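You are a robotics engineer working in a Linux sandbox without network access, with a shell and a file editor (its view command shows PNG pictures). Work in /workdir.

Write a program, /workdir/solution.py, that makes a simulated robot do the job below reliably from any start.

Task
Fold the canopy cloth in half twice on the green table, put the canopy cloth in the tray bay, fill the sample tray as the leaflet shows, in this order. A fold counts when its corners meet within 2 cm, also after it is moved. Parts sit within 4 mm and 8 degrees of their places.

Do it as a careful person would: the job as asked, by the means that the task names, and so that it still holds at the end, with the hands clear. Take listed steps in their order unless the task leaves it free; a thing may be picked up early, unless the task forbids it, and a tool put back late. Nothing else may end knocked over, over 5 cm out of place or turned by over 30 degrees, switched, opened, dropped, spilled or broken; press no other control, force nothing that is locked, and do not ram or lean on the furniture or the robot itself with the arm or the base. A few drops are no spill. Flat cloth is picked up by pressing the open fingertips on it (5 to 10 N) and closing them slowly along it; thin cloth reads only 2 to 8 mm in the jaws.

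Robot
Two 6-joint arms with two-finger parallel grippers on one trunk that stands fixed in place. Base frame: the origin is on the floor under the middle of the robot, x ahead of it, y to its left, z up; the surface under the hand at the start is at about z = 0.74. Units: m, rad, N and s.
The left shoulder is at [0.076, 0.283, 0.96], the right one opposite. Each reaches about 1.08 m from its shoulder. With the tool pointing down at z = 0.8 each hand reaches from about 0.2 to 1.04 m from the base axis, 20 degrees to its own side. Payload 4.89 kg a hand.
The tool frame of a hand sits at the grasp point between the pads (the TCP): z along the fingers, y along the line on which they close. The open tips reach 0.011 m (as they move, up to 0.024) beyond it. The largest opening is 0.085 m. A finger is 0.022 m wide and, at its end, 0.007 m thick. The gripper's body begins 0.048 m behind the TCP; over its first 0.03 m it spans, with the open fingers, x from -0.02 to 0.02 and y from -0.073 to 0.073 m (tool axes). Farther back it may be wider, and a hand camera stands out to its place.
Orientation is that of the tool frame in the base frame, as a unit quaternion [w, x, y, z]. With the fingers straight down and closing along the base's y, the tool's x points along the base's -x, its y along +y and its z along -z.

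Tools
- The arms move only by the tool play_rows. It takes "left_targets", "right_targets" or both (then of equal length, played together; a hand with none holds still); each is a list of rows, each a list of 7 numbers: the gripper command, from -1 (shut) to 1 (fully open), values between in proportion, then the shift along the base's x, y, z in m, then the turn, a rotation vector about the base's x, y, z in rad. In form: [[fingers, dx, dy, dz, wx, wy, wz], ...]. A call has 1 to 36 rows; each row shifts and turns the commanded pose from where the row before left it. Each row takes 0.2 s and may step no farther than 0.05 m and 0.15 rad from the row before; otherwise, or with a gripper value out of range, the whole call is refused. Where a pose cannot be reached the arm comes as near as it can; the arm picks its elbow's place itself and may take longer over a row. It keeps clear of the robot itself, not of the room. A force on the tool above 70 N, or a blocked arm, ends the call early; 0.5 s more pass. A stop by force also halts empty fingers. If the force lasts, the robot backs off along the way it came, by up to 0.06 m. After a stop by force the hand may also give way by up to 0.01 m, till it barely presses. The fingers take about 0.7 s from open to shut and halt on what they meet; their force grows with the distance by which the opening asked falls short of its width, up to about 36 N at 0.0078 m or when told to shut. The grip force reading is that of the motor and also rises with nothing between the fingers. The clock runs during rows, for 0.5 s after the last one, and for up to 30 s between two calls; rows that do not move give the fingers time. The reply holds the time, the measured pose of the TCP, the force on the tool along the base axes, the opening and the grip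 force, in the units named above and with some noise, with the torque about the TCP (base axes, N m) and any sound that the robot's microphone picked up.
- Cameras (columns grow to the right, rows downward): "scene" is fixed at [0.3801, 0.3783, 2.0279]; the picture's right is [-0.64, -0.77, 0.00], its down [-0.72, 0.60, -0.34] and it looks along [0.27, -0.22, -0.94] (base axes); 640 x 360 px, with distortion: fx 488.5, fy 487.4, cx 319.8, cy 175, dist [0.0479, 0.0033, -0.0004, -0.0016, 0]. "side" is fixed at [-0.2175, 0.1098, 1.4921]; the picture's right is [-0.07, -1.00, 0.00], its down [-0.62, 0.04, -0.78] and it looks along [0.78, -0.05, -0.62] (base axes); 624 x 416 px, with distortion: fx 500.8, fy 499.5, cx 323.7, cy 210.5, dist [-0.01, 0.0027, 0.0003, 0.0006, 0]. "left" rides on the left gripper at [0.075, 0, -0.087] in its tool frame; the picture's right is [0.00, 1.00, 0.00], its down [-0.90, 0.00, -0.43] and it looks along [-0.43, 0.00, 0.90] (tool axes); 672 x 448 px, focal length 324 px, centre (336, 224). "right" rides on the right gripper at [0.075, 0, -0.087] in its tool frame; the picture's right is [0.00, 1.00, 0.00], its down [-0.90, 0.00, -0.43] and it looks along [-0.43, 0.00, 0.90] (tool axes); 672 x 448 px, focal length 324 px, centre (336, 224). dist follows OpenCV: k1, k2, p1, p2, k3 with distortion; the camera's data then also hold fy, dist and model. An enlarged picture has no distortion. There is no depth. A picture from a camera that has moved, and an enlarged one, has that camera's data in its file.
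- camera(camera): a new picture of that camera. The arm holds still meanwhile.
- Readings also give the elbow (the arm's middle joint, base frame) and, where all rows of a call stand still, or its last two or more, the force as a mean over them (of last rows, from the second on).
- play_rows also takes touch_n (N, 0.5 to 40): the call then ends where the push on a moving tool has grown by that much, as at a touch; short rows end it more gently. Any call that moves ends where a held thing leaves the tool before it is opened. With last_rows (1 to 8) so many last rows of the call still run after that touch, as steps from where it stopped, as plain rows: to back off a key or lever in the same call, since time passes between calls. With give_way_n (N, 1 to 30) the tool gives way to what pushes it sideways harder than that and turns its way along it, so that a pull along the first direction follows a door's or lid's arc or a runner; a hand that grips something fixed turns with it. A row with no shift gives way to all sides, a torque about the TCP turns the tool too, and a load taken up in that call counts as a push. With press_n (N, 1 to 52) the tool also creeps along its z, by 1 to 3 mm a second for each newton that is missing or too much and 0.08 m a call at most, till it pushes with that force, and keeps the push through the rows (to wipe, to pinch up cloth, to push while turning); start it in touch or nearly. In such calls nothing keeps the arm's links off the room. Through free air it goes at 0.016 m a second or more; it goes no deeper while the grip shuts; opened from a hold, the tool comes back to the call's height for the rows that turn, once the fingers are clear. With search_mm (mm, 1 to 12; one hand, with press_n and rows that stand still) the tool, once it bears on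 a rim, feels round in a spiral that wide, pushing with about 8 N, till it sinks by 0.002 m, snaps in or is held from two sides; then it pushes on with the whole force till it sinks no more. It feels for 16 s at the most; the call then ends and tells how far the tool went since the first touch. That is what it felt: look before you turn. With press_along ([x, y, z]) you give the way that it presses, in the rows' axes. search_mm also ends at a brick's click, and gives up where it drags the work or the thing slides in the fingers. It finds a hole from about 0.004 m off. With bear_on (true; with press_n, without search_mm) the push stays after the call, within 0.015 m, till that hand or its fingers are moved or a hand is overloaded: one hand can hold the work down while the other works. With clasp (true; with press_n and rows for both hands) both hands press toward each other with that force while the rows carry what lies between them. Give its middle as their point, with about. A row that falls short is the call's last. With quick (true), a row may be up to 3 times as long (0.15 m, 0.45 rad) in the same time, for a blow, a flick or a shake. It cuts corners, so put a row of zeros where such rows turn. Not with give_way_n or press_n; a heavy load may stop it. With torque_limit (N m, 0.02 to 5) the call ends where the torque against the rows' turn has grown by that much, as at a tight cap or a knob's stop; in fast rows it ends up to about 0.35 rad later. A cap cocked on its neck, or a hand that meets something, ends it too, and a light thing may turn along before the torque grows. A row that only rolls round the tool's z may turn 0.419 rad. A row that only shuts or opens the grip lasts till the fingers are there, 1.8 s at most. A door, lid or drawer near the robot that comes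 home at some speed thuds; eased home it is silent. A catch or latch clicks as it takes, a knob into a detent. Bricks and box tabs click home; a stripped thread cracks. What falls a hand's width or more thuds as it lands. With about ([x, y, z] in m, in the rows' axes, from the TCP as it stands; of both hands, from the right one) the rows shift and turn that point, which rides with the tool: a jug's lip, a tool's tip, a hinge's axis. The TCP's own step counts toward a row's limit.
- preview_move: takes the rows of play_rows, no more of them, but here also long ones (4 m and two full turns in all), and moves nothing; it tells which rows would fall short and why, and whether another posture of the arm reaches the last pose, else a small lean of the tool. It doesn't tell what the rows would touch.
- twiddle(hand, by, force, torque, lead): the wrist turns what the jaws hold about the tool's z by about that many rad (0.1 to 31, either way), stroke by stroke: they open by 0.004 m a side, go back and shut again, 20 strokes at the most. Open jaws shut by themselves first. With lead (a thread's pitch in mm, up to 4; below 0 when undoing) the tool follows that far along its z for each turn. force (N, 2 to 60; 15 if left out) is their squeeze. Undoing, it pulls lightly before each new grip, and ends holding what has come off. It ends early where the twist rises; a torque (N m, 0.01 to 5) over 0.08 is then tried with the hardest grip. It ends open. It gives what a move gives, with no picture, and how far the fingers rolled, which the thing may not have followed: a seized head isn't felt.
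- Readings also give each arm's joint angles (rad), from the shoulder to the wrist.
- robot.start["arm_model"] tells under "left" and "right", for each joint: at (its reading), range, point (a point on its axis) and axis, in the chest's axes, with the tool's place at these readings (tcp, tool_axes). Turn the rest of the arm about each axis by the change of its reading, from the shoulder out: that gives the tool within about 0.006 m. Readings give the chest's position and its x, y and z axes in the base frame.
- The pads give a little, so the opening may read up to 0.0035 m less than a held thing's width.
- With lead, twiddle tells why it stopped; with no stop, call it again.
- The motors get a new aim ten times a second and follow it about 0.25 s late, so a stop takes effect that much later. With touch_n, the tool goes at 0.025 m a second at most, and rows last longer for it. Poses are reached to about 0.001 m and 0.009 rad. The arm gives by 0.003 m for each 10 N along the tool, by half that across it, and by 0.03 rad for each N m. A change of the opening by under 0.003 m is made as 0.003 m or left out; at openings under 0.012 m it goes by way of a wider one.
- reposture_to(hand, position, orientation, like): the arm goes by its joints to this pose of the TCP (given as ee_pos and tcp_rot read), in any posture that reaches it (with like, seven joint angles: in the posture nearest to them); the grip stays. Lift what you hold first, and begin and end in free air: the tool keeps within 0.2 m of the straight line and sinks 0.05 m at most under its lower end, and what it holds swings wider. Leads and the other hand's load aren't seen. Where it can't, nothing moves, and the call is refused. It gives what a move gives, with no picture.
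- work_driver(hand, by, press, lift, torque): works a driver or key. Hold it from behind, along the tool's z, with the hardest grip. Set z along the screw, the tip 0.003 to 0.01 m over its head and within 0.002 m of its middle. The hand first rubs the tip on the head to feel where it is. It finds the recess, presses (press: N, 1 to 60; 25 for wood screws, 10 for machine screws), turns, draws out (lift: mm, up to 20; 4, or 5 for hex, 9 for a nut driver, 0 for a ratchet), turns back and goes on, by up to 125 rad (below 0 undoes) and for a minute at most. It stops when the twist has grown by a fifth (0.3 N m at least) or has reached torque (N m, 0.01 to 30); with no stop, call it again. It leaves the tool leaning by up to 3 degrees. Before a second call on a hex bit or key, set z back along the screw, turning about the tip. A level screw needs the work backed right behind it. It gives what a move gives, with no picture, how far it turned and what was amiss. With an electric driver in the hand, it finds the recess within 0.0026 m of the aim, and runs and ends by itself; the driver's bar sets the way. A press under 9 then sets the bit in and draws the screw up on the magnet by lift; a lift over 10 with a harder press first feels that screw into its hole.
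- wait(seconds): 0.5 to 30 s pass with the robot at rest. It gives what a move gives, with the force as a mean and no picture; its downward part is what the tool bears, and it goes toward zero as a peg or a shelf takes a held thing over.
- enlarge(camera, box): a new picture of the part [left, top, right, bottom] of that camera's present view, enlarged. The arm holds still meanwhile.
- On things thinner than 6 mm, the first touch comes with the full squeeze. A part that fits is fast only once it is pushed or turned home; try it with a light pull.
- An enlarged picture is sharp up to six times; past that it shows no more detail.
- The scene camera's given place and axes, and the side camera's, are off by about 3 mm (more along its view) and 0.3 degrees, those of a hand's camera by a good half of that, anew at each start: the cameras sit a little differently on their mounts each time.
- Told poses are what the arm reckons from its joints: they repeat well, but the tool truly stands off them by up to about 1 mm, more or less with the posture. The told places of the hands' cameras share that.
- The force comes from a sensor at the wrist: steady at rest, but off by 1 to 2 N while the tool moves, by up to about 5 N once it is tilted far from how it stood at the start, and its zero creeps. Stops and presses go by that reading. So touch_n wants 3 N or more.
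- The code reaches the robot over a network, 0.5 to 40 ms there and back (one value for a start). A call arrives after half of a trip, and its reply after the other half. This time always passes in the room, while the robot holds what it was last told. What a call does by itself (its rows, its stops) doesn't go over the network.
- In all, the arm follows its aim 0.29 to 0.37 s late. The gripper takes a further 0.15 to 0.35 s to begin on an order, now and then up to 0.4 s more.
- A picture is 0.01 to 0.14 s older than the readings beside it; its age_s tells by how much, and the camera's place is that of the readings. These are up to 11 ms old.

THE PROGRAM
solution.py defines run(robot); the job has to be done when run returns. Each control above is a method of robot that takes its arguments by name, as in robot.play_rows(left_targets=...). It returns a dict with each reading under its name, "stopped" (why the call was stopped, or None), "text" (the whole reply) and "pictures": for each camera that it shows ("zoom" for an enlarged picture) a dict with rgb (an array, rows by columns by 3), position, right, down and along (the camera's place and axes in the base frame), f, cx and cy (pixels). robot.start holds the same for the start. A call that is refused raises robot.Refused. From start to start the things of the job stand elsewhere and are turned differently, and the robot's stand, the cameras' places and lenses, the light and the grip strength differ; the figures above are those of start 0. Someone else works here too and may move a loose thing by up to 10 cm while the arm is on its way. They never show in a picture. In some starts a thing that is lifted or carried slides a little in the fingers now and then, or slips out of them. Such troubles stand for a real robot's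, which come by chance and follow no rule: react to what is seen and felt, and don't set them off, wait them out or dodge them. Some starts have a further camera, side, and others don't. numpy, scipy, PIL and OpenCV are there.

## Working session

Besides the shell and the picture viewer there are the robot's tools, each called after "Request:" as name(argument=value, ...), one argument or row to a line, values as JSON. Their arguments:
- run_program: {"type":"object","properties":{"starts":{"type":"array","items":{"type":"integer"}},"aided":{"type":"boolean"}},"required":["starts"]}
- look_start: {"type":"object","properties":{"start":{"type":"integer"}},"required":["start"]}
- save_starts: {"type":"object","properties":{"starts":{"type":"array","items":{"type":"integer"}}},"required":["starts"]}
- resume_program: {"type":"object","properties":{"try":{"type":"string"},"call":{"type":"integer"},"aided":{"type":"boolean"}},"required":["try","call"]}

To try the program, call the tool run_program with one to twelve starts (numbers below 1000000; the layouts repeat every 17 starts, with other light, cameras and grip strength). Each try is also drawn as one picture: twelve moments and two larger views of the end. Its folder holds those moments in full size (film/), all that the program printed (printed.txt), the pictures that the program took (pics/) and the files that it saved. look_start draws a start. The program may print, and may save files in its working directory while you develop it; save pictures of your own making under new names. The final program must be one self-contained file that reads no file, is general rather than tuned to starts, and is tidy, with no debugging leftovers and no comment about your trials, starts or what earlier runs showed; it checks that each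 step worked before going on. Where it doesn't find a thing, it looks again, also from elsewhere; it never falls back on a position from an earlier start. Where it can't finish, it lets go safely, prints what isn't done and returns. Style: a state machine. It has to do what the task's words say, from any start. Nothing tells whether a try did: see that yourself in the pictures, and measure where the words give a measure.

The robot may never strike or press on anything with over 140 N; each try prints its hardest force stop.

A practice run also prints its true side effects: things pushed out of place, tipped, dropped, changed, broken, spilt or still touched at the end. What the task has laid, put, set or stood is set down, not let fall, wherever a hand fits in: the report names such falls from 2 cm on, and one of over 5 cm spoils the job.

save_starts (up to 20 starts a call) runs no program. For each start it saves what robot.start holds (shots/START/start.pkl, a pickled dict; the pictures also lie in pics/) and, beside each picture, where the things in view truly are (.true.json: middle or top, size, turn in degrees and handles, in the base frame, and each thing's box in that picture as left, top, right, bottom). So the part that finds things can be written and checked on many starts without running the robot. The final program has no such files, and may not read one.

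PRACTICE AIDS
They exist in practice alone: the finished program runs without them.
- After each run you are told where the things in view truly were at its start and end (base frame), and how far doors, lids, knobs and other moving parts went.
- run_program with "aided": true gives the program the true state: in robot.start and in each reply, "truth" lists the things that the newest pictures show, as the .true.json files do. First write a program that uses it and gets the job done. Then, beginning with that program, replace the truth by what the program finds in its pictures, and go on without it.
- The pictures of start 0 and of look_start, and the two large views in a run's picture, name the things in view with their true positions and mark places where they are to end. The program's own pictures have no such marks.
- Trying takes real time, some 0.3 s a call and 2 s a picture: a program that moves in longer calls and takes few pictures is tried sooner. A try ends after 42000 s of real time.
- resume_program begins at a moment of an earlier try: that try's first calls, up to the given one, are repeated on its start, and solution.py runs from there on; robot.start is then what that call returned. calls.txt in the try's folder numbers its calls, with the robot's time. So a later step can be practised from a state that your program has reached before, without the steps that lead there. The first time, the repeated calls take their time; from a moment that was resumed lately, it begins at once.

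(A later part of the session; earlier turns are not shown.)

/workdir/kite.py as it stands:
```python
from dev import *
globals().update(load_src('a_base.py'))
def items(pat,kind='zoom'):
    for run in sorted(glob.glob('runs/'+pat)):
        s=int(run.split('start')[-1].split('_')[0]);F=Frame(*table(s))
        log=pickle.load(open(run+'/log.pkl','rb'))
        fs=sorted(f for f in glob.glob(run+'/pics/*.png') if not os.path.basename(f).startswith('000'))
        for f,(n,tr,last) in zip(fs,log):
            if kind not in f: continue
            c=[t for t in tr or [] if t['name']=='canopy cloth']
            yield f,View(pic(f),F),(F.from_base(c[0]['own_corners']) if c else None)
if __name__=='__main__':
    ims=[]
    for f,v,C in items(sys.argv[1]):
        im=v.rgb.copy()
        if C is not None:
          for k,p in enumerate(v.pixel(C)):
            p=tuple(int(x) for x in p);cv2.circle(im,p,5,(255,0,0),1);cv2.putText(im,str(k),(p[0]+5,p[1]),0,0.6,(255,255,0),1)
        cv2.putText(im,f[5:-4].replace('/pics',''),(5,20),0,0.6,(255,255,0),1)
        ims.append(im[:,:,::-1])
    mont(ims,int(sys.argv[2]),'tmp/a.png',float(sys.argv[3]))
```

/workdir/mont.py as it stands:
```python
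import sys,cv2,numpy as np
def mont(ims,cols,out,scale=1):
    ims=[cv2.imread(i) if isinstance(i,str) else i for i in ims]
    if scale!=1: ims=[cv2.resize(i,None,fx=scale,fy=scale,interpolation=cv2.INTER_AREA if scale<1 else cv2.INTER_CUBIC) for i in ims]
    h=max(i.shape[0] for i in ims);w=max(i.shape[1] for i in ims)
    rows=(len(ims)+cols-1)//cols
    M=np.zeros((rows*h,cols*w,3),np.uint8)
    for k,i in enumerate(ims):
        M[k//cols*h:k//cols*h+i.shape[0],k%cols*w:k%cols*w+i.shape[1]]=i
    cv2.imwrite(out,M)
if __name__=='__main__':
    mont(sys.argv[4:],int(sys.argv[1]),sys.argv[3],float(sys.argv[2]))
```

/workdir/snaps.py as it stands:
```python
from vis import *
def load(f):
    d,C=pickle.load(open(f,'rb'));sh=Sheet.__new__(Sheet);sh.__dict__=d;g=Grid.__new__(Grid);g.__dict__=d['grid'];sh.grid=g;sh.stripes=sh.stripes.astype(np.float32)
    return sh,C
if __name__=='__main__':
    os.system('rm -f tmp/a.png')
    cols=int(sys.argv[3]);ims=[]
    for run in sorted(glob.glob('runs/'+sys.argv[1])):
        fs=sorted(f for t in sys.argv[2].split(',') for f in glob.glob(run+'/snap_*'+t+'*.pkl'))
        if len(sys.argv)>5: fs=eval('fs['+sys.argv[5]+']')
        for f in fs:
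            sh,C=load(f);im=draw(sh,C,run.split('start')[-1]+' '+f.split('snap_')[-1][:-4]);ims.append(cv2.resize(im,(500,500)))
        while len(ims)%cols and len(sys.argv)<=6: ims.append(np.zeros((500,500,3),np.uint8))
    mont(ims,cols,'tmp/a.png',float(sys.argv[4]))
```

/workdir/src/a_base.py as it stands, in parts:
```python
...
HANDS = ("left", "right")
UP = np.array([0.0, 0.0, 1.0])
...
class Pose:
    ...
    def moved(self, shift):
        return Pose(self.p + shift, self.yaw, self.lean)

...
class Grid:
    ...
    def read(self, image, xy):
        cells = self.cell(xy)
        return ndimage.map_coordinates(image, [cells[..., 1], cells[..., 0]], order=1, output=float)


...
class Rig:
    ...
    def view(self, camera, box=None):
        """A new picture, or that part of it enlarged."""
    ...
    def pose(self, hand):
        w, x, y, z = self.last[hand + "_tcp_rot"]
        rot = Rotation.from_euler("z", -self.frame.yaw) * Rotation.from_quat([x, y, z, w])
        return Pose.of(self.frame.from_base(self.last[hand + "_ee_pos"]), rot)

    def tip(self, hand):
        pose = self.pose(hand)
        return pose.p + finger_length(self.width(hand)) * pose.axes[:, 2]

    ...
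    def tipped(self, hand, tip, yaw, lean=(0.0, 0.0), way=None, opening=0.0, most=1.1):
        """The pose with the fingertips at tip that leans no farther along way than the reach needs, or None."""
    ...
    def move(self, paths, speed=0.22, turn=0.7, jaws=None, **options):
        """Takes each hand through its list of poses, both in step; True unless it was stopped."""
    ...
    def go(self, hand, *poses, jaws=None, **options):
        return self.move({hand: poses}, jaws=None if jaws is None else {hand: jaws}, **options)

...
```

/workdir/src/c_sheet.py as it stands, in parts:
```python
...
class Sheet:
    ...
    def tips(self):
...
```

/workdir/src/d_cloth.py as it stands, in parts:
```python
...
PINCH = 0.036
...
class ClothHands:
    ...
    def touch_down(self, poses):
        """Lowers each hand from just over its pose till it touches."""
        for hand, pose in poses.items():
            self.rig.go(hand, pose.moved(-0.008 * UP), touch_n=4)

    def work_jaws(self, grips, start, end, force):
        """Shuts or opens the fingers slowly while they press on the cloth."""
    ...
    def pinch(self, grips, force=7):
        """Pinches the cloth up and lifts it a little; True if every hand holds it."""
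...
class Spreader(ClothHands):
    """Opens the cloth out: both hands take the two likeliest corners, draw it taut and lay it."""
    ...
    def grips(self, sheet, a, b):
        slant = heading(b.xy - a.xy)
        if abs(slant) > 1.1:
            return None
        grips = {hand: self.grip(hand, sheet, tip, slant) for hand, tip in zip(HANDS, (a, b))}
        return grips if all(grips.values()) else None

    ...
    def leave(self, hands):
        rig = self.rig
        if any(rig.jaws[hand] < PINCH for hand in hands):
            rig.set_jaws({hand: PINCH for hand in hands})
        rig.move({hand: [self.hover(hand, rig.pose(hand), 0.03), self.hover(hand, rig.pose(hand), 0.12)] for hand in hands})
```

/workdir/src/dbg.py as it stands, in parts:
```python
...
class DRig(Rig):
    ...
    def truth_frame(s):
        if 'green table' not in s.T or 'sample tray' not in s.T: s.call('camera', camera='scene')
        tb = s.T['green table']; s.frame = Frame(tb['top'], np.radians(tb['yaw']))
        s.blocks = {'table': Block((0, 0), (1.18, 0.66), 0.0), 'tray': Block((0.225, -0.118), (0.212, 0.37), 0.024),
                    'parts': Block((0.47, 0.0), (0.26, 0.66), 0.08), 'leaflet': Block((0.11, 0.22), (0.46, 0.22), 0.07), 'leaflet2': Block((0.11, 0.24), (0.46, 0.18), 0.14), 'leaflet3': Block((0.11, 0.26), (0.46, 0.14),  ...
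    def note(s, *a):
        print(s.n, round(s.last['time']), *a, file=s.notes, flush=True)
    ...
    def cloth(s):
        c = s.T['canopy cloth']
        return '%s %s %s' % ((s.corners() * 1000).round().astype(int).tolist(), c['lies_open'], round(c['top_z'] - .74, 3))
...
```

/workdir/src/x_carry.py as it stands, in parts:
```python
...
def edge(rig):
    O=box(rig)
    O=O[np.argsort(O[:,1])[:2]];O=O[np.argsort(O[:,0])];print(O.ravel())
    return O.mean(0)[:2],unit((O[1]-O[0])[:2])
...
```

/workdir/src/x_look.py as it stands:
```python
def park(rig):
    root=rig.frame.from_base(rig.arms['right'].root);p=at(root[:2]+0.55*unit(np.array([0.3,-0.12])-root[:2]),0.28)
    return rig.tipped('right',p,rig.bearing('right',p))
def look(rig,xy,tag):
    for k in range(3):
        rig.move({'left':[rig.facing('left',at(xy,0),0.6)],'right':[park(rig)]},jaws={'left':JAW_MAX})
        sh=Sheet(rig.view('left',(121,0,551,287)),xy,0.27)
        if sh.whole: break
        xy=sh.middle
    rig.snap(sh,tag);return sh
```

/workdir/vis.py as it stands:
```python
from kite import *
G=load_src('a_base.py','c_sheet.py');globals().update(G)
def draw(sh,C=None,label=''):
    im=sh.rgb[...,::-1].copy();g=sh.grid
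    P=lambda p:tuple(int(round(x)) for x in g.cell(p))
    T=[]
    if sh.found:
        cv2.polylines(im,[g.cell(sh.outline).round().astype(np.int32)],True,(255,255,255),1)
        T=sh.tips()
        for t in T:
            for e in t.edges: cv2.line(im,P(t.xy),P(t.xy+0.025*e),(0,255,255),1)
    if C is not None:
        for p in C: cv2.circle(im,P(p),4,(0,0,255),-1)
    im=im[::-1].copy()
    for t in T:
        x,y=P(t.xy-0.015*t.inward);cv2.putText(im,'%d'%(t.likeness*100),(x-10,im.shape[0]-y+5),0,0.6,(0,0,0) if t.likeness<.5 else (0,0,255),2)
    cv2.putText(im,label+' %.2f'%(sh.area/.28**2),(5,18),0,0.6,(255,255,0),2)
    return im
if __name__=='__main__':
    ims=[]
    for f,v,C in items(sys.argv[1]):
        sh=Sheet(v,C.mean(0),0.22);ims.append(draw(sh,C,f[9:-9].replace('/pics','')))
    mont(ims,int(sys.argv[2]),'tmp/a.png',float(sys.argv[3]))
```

View /workdir/tmp/c.png

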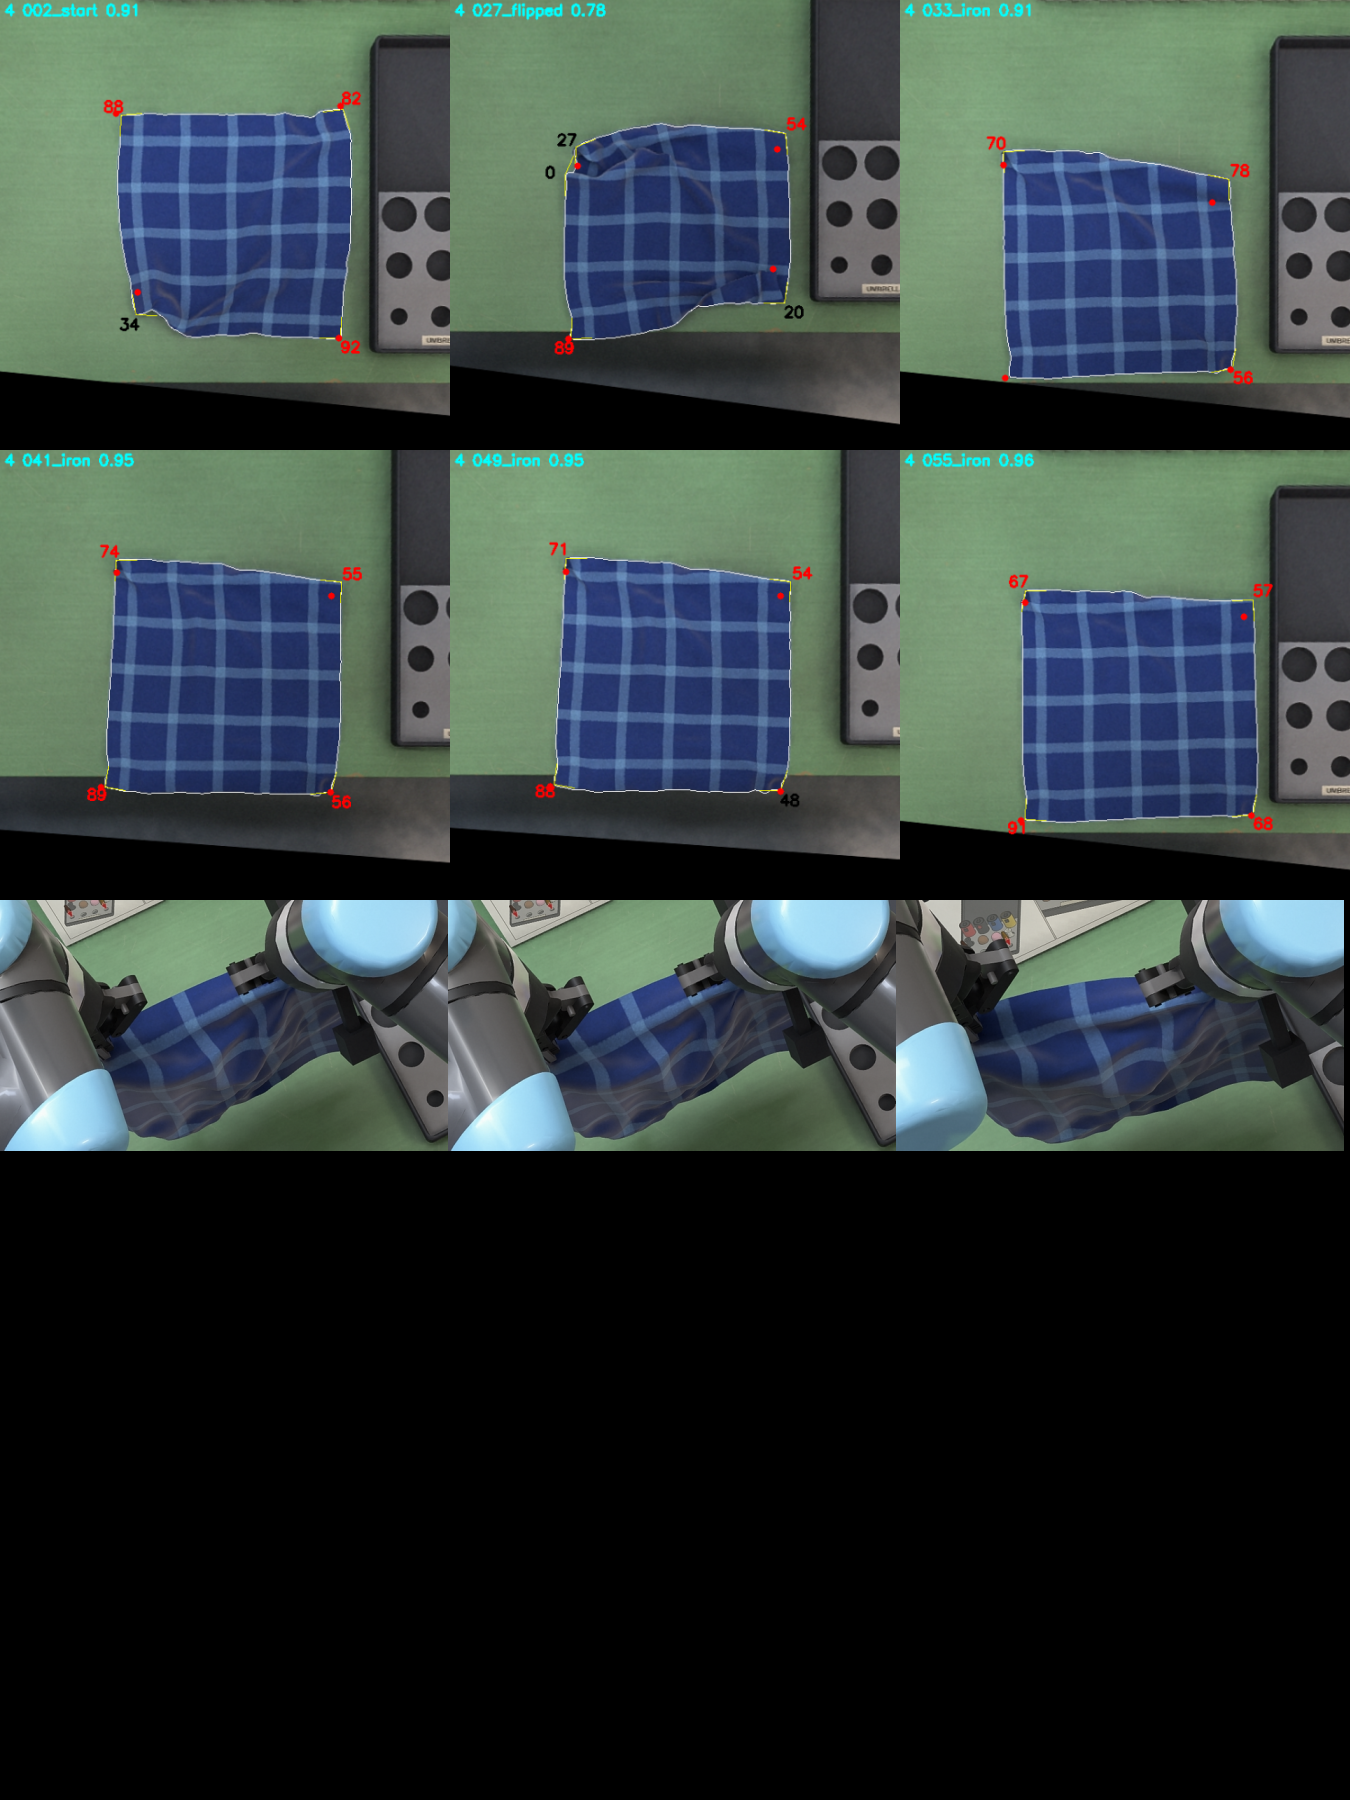

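```bash
cd /workdir
ls shots/*/pics/000_side.png; python3 mont.py 2 1 tmp/b.png shots/4/pics/000_scene.png shots/13/pics/000_scene.png shots/0/pics/000_side.png shots/2/pics/000_side.png; cat shots/4/pics/000_scene.true.json | python3 -c "
import json,sys
d=json.load(sys.stdin)
for t in (d if isinstance(d,list) else d['things']):
    if 'sample h' not in t['name'] and 'knob' not in t['name'] and 'fer' not in t['name'] and 'fin' not in t['name'] and 'runner' not in t['name']: print(t)"
```

```text
shots/0/pics/000_side.png
shots/1/pics/000_side.png
shots/10/pics/000_side.png
shots/11/pics/000_side.png
shots/12/pics/000_side.png
shots/13/pics/000_side.png
shots/14/pics/000_side.png
shots/15/pics/000_side.png
shots/16/pics/000_side.png
shots/2/pics/000_side.png
shots/3/pics/000_side.png
shots/4/pics/000_side.png
shots/5/pics/000_side.png
shots/6/pics/000_side.png
shots/7/pics/000_side.png
shots/8/pics/000_side.png
shots/9/pics/000_side.png
{'name': 'canopy cloth', 'centre': [0.858, 0.254, 0.755], 'corners': [[0.876, 0.163, 0.777], [0.96, 0.203, 0.75], [0.822, 0.336, 0.741], [0.74, 0.301, 0.741]], 'top_z': 0.783, 'own_corners': [[0.74, 0.301, 0.741], [0.836, 0.264, 0.741], [0.899, 0.257, 0.741], [0.844, 0.281, 0.77]], 'lies_open': 0.27, 'box': [193, 173, 249, 264]}
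{'name': 'green table', 'top': [0.94, 0.16, 0.74], 'size': [1.18, 0.66], 'yaw': -90.0}
{'name': 'tray bay', 'top': [0.914, -0.065, 0.745], 'size': [0.2, 0.174], 'yaw': -90.0}
```

View /workdir/tmp/b.png

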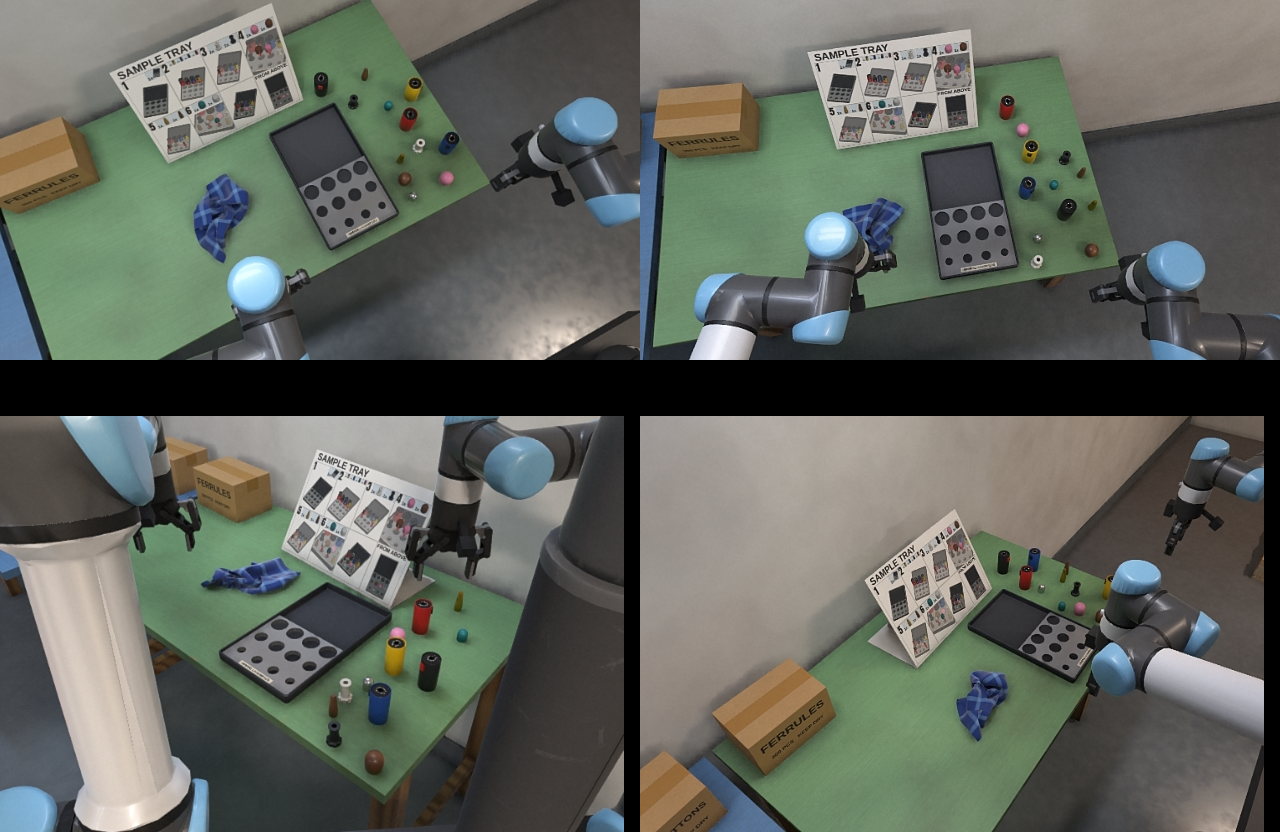

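```bash
cd /workdir && ./build.sh a_base.py c_sheet.py d_cloth.py dbg.py x_look.py - <<'E'
def run(robot):
    rig=DRig(robot);rig.truth_frame();S=Spreader(rig)
    sh=look(rig,[-0.05,-0.15],'start')
    for rep in range(2):
        a,b=sorted(sorted(sh.tips(),key=lambda t:-t.xy[1])[:2],key=lambda t:t.xy[0])
        g=S.grips(sh,a,b);S.pinch(g)
        xs={h:rig.tip(h)[0] for h in HANDS};xs['left']+=0.008
        def line(pts,**k):
            return rig.move({h:[rig.tipped(h,[xs[h],y,z],g[h].lay_yaw,(0,l)) for y,z,l in pts] for h in HANDS},**k)
        line([(-0.1,0.15,0),(-0.2,0.32,0),(-0.27,0.32,0)])
        rig.go('left',rig.pose('left').moved([-0.06,0,0]),touch_n=4)
        xs['left']=rig.tip('left')[0]+0.001
        line([(-0.39,0.31,0),(-0.385,0.13,0)]);rig.note(rig.view('scene') and rig.cloth())
        line([(-0.33,0.06,0),(-0.2,0.04,0),(-0.046,0.03,0),(-0.052,0.02,0)],speed=0.13)
        for hand in HANDS: S.touch_down({hand: rig.pose(hand).moved(-0.02 * UP)})
        S.work_jaws(g, 0.0, PINCH + 0.01, 4);S.leave(HANDS)
        sh=look(rig,[-0.05,-0.15],'combed');print('combed',rig.cloth())
E
PIC=runs/018_start4/pics/119_zoom.png python3 fake.py 4 | tail -3
```

```text
start 4
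combed [[-141, -200, 1], [-104, -104, 1], [-97, -41, 1], [-121, -96, 30]] 0.27 0.043
combed [[-141, -200, 1], [-104, -104, 1], [-97, -41, 1], [-121, -96, 30]] 0.27 0.043
```

Request:
resume_program(
  try="runs/017_start4",
  call=89,
  aided=true,
)

```text
start 4: the program ran to its end; ended at 275 s after 38 calls; force stops 0; side effects: none; picture: runs/019_start4/film.png
truly, at the start (base frame, m): canopy cloth middle [0.858, 0.254, 0.755], its own corners [[0.74, 0.301, 0.741], [0.836, 0.264, 0.741], [0.899, 0.257, 0.741], [0.844, 0.281, 0.77]], 27% lying open; green table top [0.94, 0.16, 0.74], turned -90.0 degrees; tray bay top [0.914, -0.065, 0.745], turned -90.0 degrees; red sample handle middle [0.857, -0.322, 0.779], turned -37.0 degrees; black sample handle middle [1.063, -0.156, 0.779], turned 148.0 degrees; blue sample handle middle [0.742, -0.381, 0.779], turned 125.0 degrees; yellow sample handle middle [0.929, -0.381, 0.779], turned -118.0 degrees; black sample runner middle [0.982, -0.218, 0.762], turned 32.0 degrees; white sample runner middle [0.78, -0.314, 0.762], turned -169.0 degrees; brown sample knob middle [0.716, -0.231, 0.759], turned -177.0 degrees; pink sample knob middle [0.665, -0.332, 0.759], turned 16.0 degrees; brown sample ferrule middle [1.042, -0.289, 0.767], turned -124.0 degrees; gold sample ferrule middle [0.769, -0.25, 0.767], turned 169.0 degrees; silver sample finial middle [0.663, -0.227, 0.755], turned 139.0 degrees; teal sample finial middle [0.928, -0.304, 0.755], turned -151.0 degrees
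truly, at the end (base frame, m): canopy cloth middle [0.766, 0.196, 0.742], its own corners [[0.905, 0.068, 0.743], [0.906, 0.336, 0.742], [0.626, 0.337, 0.741], [0.631, 0.059, 0.741]], 94% lying open; green table top [0.94, 0.16, 0.74], turned -90.0 degrees; tray bay top [0.914, -0.065, 0.745], turned -90.0 degrees; red sample handle middle [0.857, -0.322, 0.779], turned -37.0 degrees; black sample handle middle [1.063, -0.156, 0.779], turned 148.0 degrees; blue sample handle middle [0.742, -0.381, 0.779], turned 125.0 degrees; yellow sample handle middle [0.929, -0.381, 0.779], turned -118.0 degrees; black sample runner middle [0.982, -0.218, 0.762], turned 32.0 degrees; white sample runner middle [0.78, -0.314, 0.762], turned -169.0 degrees; brown sample knob middle [0.716, -0.231, 0.759], turned -177.0 degrees; pink sample knob middle [0.665, -0.332, 0.759], turned 16.0 degrees; brown sample ferrule middle [1.042, -0.289, 0.767], turned -124.0 degrees; gold sample ferrule middle [0.769, -0.25, 0.767], turned 169.0 degrees; silver sample finial middle [0.663, -0.227, 0.755], turned 139.0 degrees; teal sample finial middle [0.928, -0.304, 0.755], turned -151.0 degrees; sample tray middle [0.822, -0.065, 0.752], turned -90.0 degrees
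combed [[90, -38, 1], [-177, -29, 2], [-189, -306, 1], [86, -316, 1]] 0.94 0.009
combed [[92, -35, 3], [-176, -34, 2], [-177, -314, 1], [101, -309, 1]] 0.94 0.012
```

```bash
cd /workdir
python3 snaps.py '019_start4' _ 3 0.9; tail -2 runs/019_start4/calls.txt | cut -c1-200; grep -n "touch_n\|SNAP\|\[\[" runs/019_start4/notes.txt | cut -c1-170
```

```text
126 275.3 s play_rows
127 275.3 s enlarge
2:2 201 SNAP start [[89, -7, 1], [-181, -16, 2], [-155, -231, 12], [87, -286, 1]] 0.88 0.027
4:4 206 l [-147.  -30.    2.] F[-0. -0.  2.] w36.0 ['touch_n']
5:5 208 r [ 67. -24.   5.] F[-1. -0.  1.] w36.0 ['touch_n']
10:10 219 l [-148. -270.  320.] F[ 1. -0.  0.] w2.0 ['touch_n']
12:12 221 [[50, -375, 121], [-151, -371, 105], [-153, -393, -80], [72, -439, -107]] 0.19 0.141
14:14 227 l [-147.  -51.    2.] F[2. 0. 1.] w2.0 ['touch_n']
15:15 229 r [ 49. -52.   6.] F[-2.  0.  2.] w2.3 ['touch_n']
20:20 238 SNAP combed [[90, -38, 1], [-177, -29, 2], [-189, -306, 1], [86, -316, 1]] 0.94 0.009
22:22 244 l [-145.  -45.    2.] F[ 0. -0.  2.] w36.0 ['touch_n']
23:23 245 r [ 69. -55.   4.] F[-1.  0.  1.] w35.6 ['touch_n']
28:28 256 l [-147. -270.  320.] F[ 3. -0. -0.] w2.3 ['touch_n']
30:30 258 [[45, -379, 108], [-152, -373, 108], [-153, -394, -107], [98, -431, -93]] 0.18 0.145
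32:32 264 l [-145.  -51.    3.] F[ 2. -0.  1.] w2.3 ['touch_n']
33:33 266 r [ 51. -52.   5.] F[-3.  0.  1.] w2.0 ['touch_n']
38:38 275 SNAP combed [[92, -35, 3], [-176, -34, 2], [-177, -314, 1], [101, -309, 1]] 0.94 0.012
```

View /workdir/tmp/a.png

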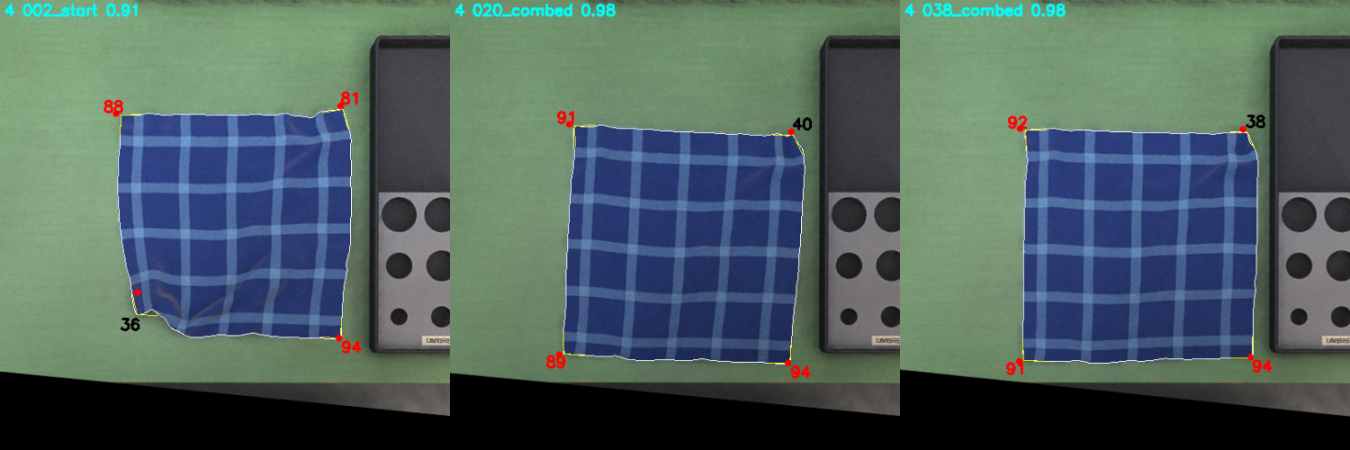

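```bash
cd /workdir && python3 snaps.py '017_start[026]' _ 6 0.52 ':' x; cat vis.py; grep -h "TAKE\|ARRANGE\|left the" runs/017_start[026]/notes.txt | cut -c1-90
```

```text
from kite import *
G=load_src('a_base.py','c_sheet.py');globals().update(G)
def draw(sh,C=None,label=''):
    im=sh.rgb[...,::-1].copy();g=sh.grid
    P=lambda p:tuple(int(round(x)) for x in g.cell(p))
    T=[]
    if sh.found:
        cv2.polylines(im,[g.cell(sh.outline).round().astype(np.int32)],True,(255,255,255),1)
        T=sh.tips()
        for t in T:
            for e in t.edges: cv2.line(im,P(t.xy),P(t.xy+0.025*e),(0,255,255),1)
    if C is not None:
        for p in C: cv2.circle(im,P(p),4,(0,0,255),-1)
    im=im[::-1].copy()
    for t in T:
        x,y=P(t.xy-0.015*t.inward);cv2.putText(im,'%d'%(t.likeness*100),(x-10,im.shape[0]-y+5),0,0.6,(0,0,0) if t.likeness<.5 else (0,0,255),2)
    cv2.putText(im,label+' %.2f'%(sh.area/.28**2),(5,18),0,0.6,(255,255,0),2)
    return im
if __name__=='__main__':
    ims=[]
    for f,v,C in items(sys.argv[1]):
        sh=Sheet(v,C.mean(0),0.22);ims.append(draw(sh,C,f[9:-9].replace('/pics','')))
    mont(ims,int(sys.argv[2]),'tmp/a.png',float(sys.argv[3]))
2 2 TAKE 1.32 [-0.131 -0.149] [0.024 0.069] [0.397 0.194] [(array([0., 0.]), 2.42, 0.0), (
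19 48 TAKE 1.27 [-0.212 -0.033] [ 0.108 -0.037] [0.383 0.206] [(array([0.099, 0.262]), 1.2
36 88 TAKE 1.3 [-0.227 -0.049] [ 0.083 -0.051] [0.4   0.222] [(array([0.222, 0.283]), 0.91
53 132 TAKE 1.37 [-0.212 -0.05 ] [ 0.083 -0.045] [0.36 0.2 ] [(array([0.046, 0.317]), 1.43
70 173 TAKE 1.31 [-0.211 -0.05 ] [ 0.086 -0.059] [0.324 0.18 ] [(array([-0.026,  0.117]), 
2 3 TAKE 1.07 [-0.188 -0.192] [-0.034 -0.052] [0.4   0.105] [(array([0., 0.]), 2.06, 0.0),
12 24 ARRANGE 1.24 [ 0.019 -0.117] [-0.186 -0.19 ]
18 41 TAKE 1.68 [-0.129 -0.07 ] [ 0.095 -0.08 ] [0.618 0.392] [(array([0., 0.]), 0.61, 0.0
26 67   ! stopped in row 6 (left hand): the held thing left the tool; the commanded pose i
37 87 ARRANGE 1.2 [ 0.082 -0.052] [ 0.089 -0.262]
43 100 TAKE 1.43 [-0.122 -0.042] [ 0.115 -0.16 ] [0.295 0.372] [(array([0., 0.]), 0.89, 0.
60 139 ARRANGE 1.96 [ 0.072 -0.032] [-0.106 -0.244]
66 154 TAKE 2.59 [-0.156 -0.026] [ 0.076 -0.095] [0.88 1.  ] [(array([0., 0.]), 1.67, 1.57
83 197 TAKE 2.15 [-0.265 -0.142] [ 0.1   -0.064] [1.  0.9] [(array([0., 0.]), 1.01, 0.0), 
100 237 ARRANGE 1.99 [ 0.101 -0.095] [-0.097 -0.277]
106 253 TAKE 2.37 [-0.179 -0.026] [ 0.081 -0.03 ] [0.854 0.739] [(array([0., 0.]), 1.76, 1
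3 2 TAKE 2.04 [-0.122 -0.083] [ 0.038 -0.068] [1.    0.569] [(array([0., 0.]), 0.39, 0.0),
13 22 TAKE 1.67 [-0.161 -0.248] [ 0.009 -0.057] [0.4   0.568] [(array([0., 0.]), 2.04, 0.0
30 64 TAKE 1.72 [-0.194 -0.006] [ 0.079 -0.019] [0.4   0.511] [(array([0., 0.]), 1.57, 1.5
47 104 ARRANGE 1.76 [-0.168 -0.202] [-0.239 -0.037]
53 119 TAKE 1.84 [-0.123 -0.066] [ 0.044 -0.024] [1.    0.341] [(array([0., 0.]), 1.78, 1.
70 155 TAKE 1.75 [-0.096 -0.016] [ 0.117 -0.193] [0.9   0.092] [(array([0., 0.]), 0.07, 0.
87 198 ARRANGE 0.94 [ 0.101 -0.065] [-0.081 -0.23 ]
93 214 TAKE 1.35 [-0.134 -0.033] [ 0.105 -0.096] [0.082 0.552] [(array([0., 0.]), 1.78, 1.
```

View /workdir/tmp/a.png

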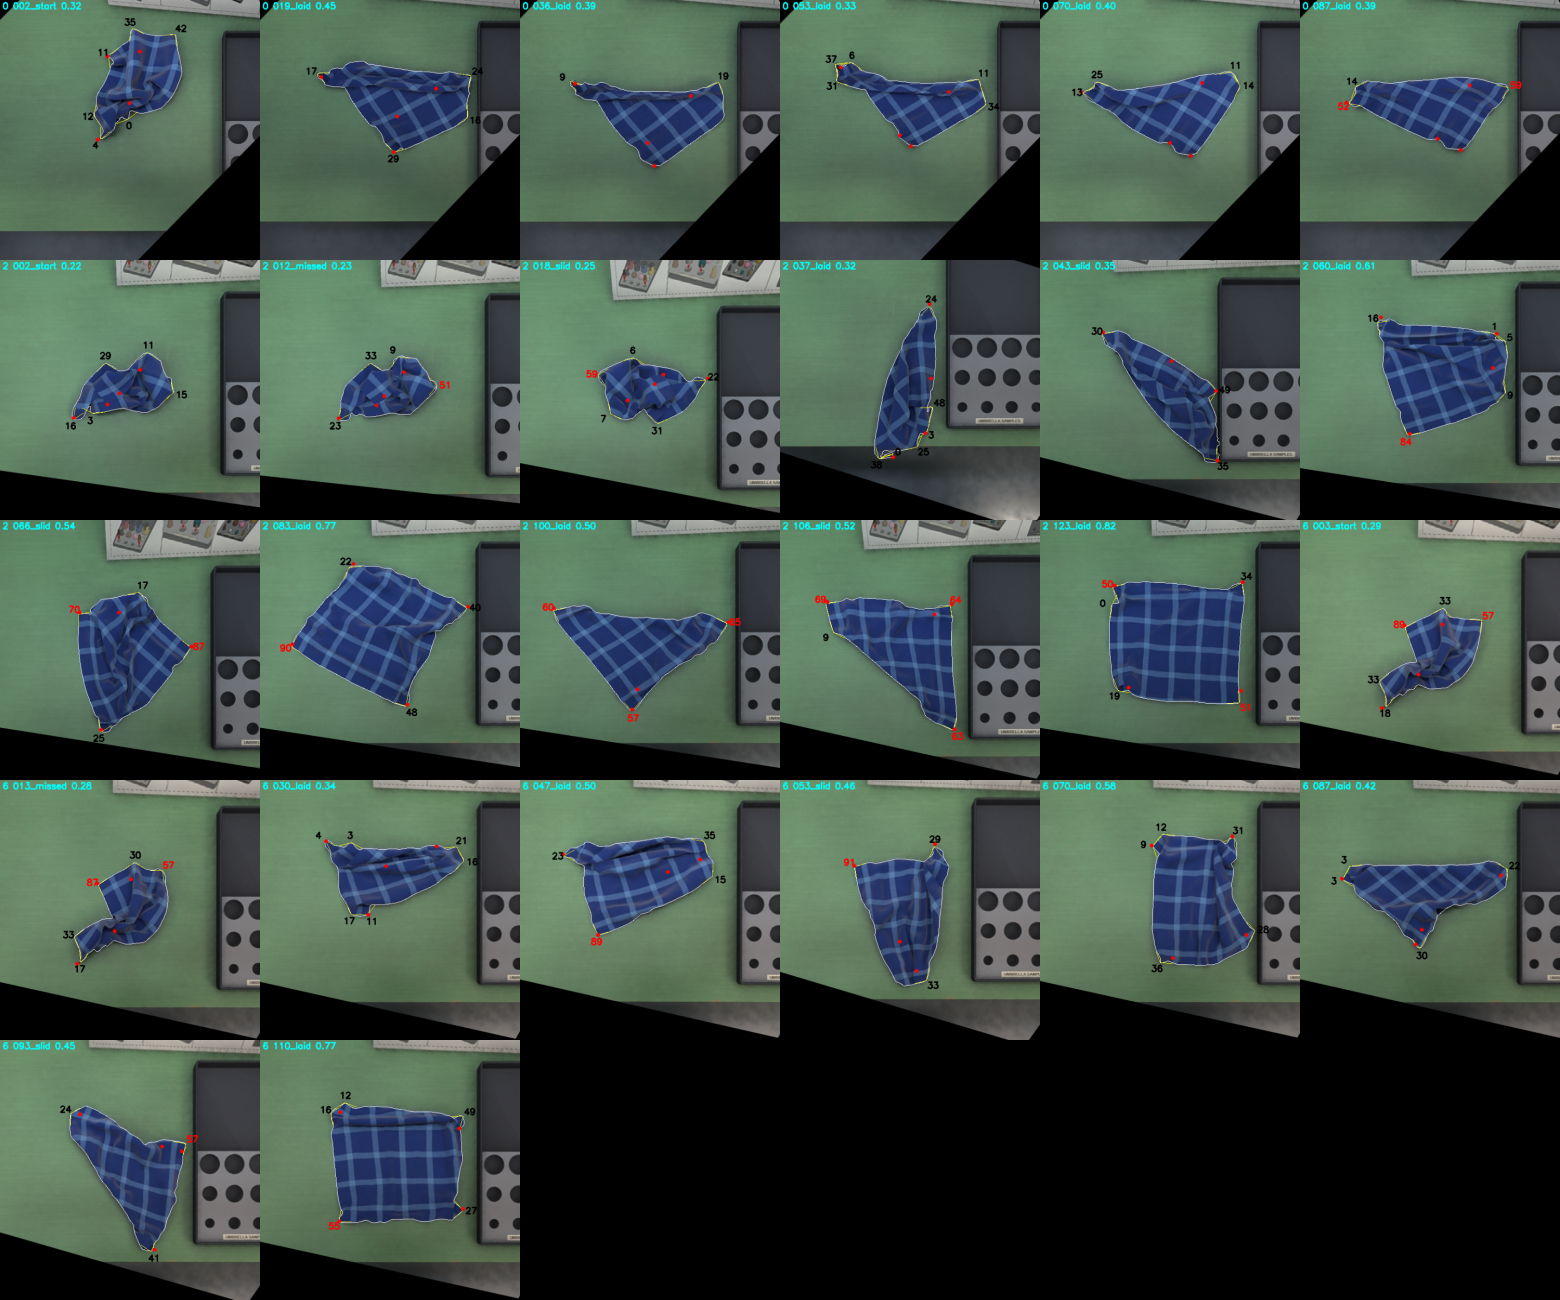

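```bash
cd /workdir && python3 - <<'E'
from snaps import *
sh,C=load('runs/017_start0/snap_036_laid.pkl')
line=sh.outline;k=line[:,1].argmin();print(line[k],C)
back, on = np.roll(line, 18, 0) - line, np.roll(line, -18, 0) - line
angle = np.arctan2(on[:, 0] * back[:, 1] - on[:, 1] * back[:, 0], (on * back).sum(1)) % (2 * np.pi)
print(angle[k-10:k+10:2]); clear = ndimage.binary_erosion(sh.seen, iterations=6).astype(np.float32); print(sh.grid.read(clear,line[k-10:k+10:2]), sh.whole)
E
cat src/x_carry.py; cat dev.py kite.py build.sh
```

```text
[-0.049 -0.224] [[-0.216 -0.054  0.027]
 [-0.051 -0.225  0.02 ]
 [ 0.025 -0.079  0.005]
 [-0.065 -0.177  0.003]]
[]
[] True
def box(rig):
    O=rig.frame.from_base(rig.T['canopy cloth']['corners'])
    return O
def edge(rig):
    O=box(rig)
    O=O[np.argsort(O[:,1])[:2]];O=O[np.argsort(O[:,0])];print(O.ravel())
    return O.mean(0)[:2],unit((O[1]-O[0])[:2])
def run(robot):
    rig=DRig(robot);rig.truth_frame()
    rig.cl()
    m,d=edge(rig);c=box(rig).mean(0)[:2]
    rig.go('left',over(rig,'left',[-0.3,-0.35,0.3]))
    h='right'
    p=Pose(at(c,0.03),heading(d)+np.pi)
    rig.go(h,p.moved(0.1*UP),p,jaws=0.07)
    rig.go(h,p.moved(-0.025*UP),touch_n=3);rig.rep(h)
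    goal=np.array([-0.02,-0.33-0.03+0.068]);n=24
    mid=np.array([-0.02,-0.2])
    rig.play({h:[rig.row(h)]*2+[rig.row(h,at((mid-c)/n,0),(0,0,(-np.pi-heading(d))/n))]*n+[rig.row(h,at((goal-mid)/8,0))]*8+[rig.row(h)]},press_n=3);rig.rep(h)
    rig.go(h,rig.pose(h).moved(0.08*UP))
    rig.cl(h)
    m,d=edge(rig)
    yaw=np.pi
    x=m[0]+0.015
    rig.go(h,tipped(rig,h,[x,-0.42,0.1],yaw,(0,0.8)),tipped(rig,h,[x,-0.40,0.004],yaw,(0,1.35)),jaws=0.045)
    rig.go(h,tipped(rig,h,[x,-0.337,0.004],yaw,(0,1.35)),speed=0.05);rig.rep(h)
    rig.cl(h)
    rig.play({h:[rig.row(h,jaws=x) for x in (0.03,0.015,0,0)]});rig.jaws[h]=0;rig.rep(h)
    rig.go(h,*[tipped(rig,h,[x,y,z],yaw,(0,l)) for y,z,l in ((-0.33,0.05,1.1),(-0.26,0.18,0.5))],speed=0.1)
    rig.cl('side');rig.rep(h)
    rig.go(h,tipped(rig,h,[0.24,0.03,0.18],yaw,(0,0.5)))
    rig.cl('side')
    rig.go(h,*[tipped(rig,h,[0.24,y,z],yaw,(0,l)) for y,z,l in [(0.025,0.125,0.5),(-0.04,0.055,0.75),(-0.075,0.02,0.9)]],speed=0.06)
    rig.cl(h);rig.rep(h)
    rig.set_jaws({h:0.018})
    rig.go(h,*[tipped(rig,h,[0.24,y,z],yaw,(0,l)) for y,z,l in [(-0.1,0.04,0.9),(-0.11,0.12,0.3)]])
    v=look(rig,h,[0.225,-0.03],0.18)
import json,glob,pickle,sys,os,cv2,numpy as np
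from mont import mont
np.set_printoptions(precision=3,suppress=True,linewidth=200)
def load_src(*names):
    g={}
    for n in names: exec(compile(open('/workdir/src/'+n).read(),n,'exec'),g)
    return g
def pic(png):
    d=json.load(open(png[:-4]+'.json'));d['rgb']=cv2.imread(png)[:,:,::-1].copy();return d
def start_truth(s):
    T={}
    for f in glob.glob(f'/workdir/shots/{s%17}/pics/*.true.json'):
        for t in json.load(open(f))['things']: T[t['name']]=t
    return T
def table(s):
    t=start_truth(s)['green table'];return t['top'],np.radians(t['yaw'])
def save(im,name='a'): cv2.imwrite(f'/workdir/tmp/{name}.png',im[:,:,::-1] if im.ndim==3 else im)
from dev import *
globals().update(load_src('a_base.py'))
def items(pat,kind='zoom'):
    for run in sorted(glob.glob('runs/'+pat)):
        s=int(run.split('start')[-1].split('_')[0]);F=Frame(*table(s))
        log=pickle.load(open(run+'/log.pkl','rb'))
        fs=sorted(f for f in glob.glob(run+'/pics/*.png') if not os.path.basename(f).startswith('000'))
        for f,(n,tr,last) in zip(fs,log):
            if kind not in f: continue
            c=[t for t in tr or [] if t['name']=='canopy cloth']
            yield f,View(pic(f),F),(F.from_base(c[0]['own_corners']) if c else None)
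if __name__=='__main__':
    ims=[]
    for f,v,C in items(sys.argv[1]):
        im=v.rgb.copy()
        if C is not None:
          for k,p in enumerate(v.pixel(C)):
            p=tuple(int(x) for x in p);cv2.circle(im,p,5,(255,0,0),1);cv2.putText(im,str(k),(p[0]+5,p[1]),0,0.6,(255,255,0),1)
        cv2.putText(im,f[5:-4].replace('/pics',''),(5,20),0,0.6,(255,255,0),1)
        ims.append(im[:,:,::-1])
    mont(ims,int(sys.argv[2]),'tmp/a.png',float(sys.argv[3]))
#!/bin/bash
# build.sh a b c -> solution.py ; stdin appended if "-" is given
cd /workdir/src; cat "$@" > /workdir/solution.py; python3 -m py_compile /workdir/solution.py
```

```bash
cd /workdir && python3 - <<'E'
from snaps import *
sh,C=load('runs/017_start0/snap_036_laid.pkl')
line=sh.outline;k=line[:,1].argmin();ix=(k+np.arange(-12,13,3))%len(line)
back, on = np.roll(line, 18, 0) - line, np.roll(line, -18, 0) - line
angle = np.arctan2(on[:, 0] * back[:, 1] - on[:, 1] * back[:, 0], (on * back).sum(1)) % (2 * np.pi)
print(k,len(line),angle[ix]); clear = ndimage.binary_erosion(sh.seen, iterations=6).astype(np.float32); print(sh.grid.read(clear,line[ix]), sh.whole)
print([(t.xy,round(t.angle,2)) for t in sh.tips()])
cv2.imwrite('tmp/a.png',cv2.resize(np.hstack([draw(sh,C),(sh.seen[::-1,:,None]*np.array([255,255,255])).astype(np.uint8)]),None,fx=.8,fy=.8))
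E
```

```text
4 840 [2.84  2.786 2.668 2.548 2.521 2.496 2.473 2.484 2.569]
[1. 1. 1. 1. 1. 1. 1. 1. 1.] True
[(array([ 0.083, -0.051]), 1.47), (array([-0.227, -0.049]), 0.81)]
```

Request:
save_starts(
  starts=[17,19,21,22,24,27,30,33,35,40,45,48,57,66],
)

```text
shots/17: start.pkl, pics/000_scene.true.json, pics/000_right.true.json, pics/000_left.true.json, pics/000_side.true.json
shots/19: start.pkl, pics/000_scene.true.json, pics/000_right.true.json, pics/000_left.true.json, pics/000_side.true.json
shots/21: start.pkl, pics/000_scene.true.json, pics/000_right.true.json, pics/000_left.true.json, pics/000_side.true.json
shots/22: start.pkl, pics/000_scene.true.json, pics/000_right.true.json, pics/000_left.true.json, pics/000_side.true.json
shots/24: start.pkl, pics/000_scene.true.json, pics/000_right.true.json, pics/000_left.true.json, pics/000_side.true.json
shots/27: start.pkl, pics/000_scene.true.json, pics/000_right.true.json, pics/000_left.true.json, pics/000_side.true.json
shots/30: start.pkl, pics/000_scene.true.json, pics/000_right.true.json, pics/000_left.true.json, pics/000_side.true.json
shots/33: start.pkl, pics/000_scene.true.json, pics/000_right.true.json, pics/000_left.true.json, pics/000_side.true.json
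shots/35: start.pkl, pics/000_scene.true.json, pics/000_right.true.json, pics/000_left.true.json, pics/000_side.true.json
shots/40: start.pkl, pics/000_scene.true.json, pics/000_right.true.json, pics/000_left.true.json, pics/000_side.true.json
shots/45: start.pkl, pics/000_scene.true.json, pics/000_right.true.json, pics/000_left.true.json, pics/000_side.true.json
shots/48: start.pkl, pics/000_scene.true.json, pics/000_right.true.json, pics/000_left.true.json, pics/000_side.true.json
shots/57: start.pkl, pics/000_scene.true.json, pics/000_right.true.json, pics/000_left.true.json, pics/000_side.true.json
shots/66: start.pkl, pics/000_scene.true.json, pics/000_right.true.json, pics/000_left.true.json, pics/000_side.true.json
```

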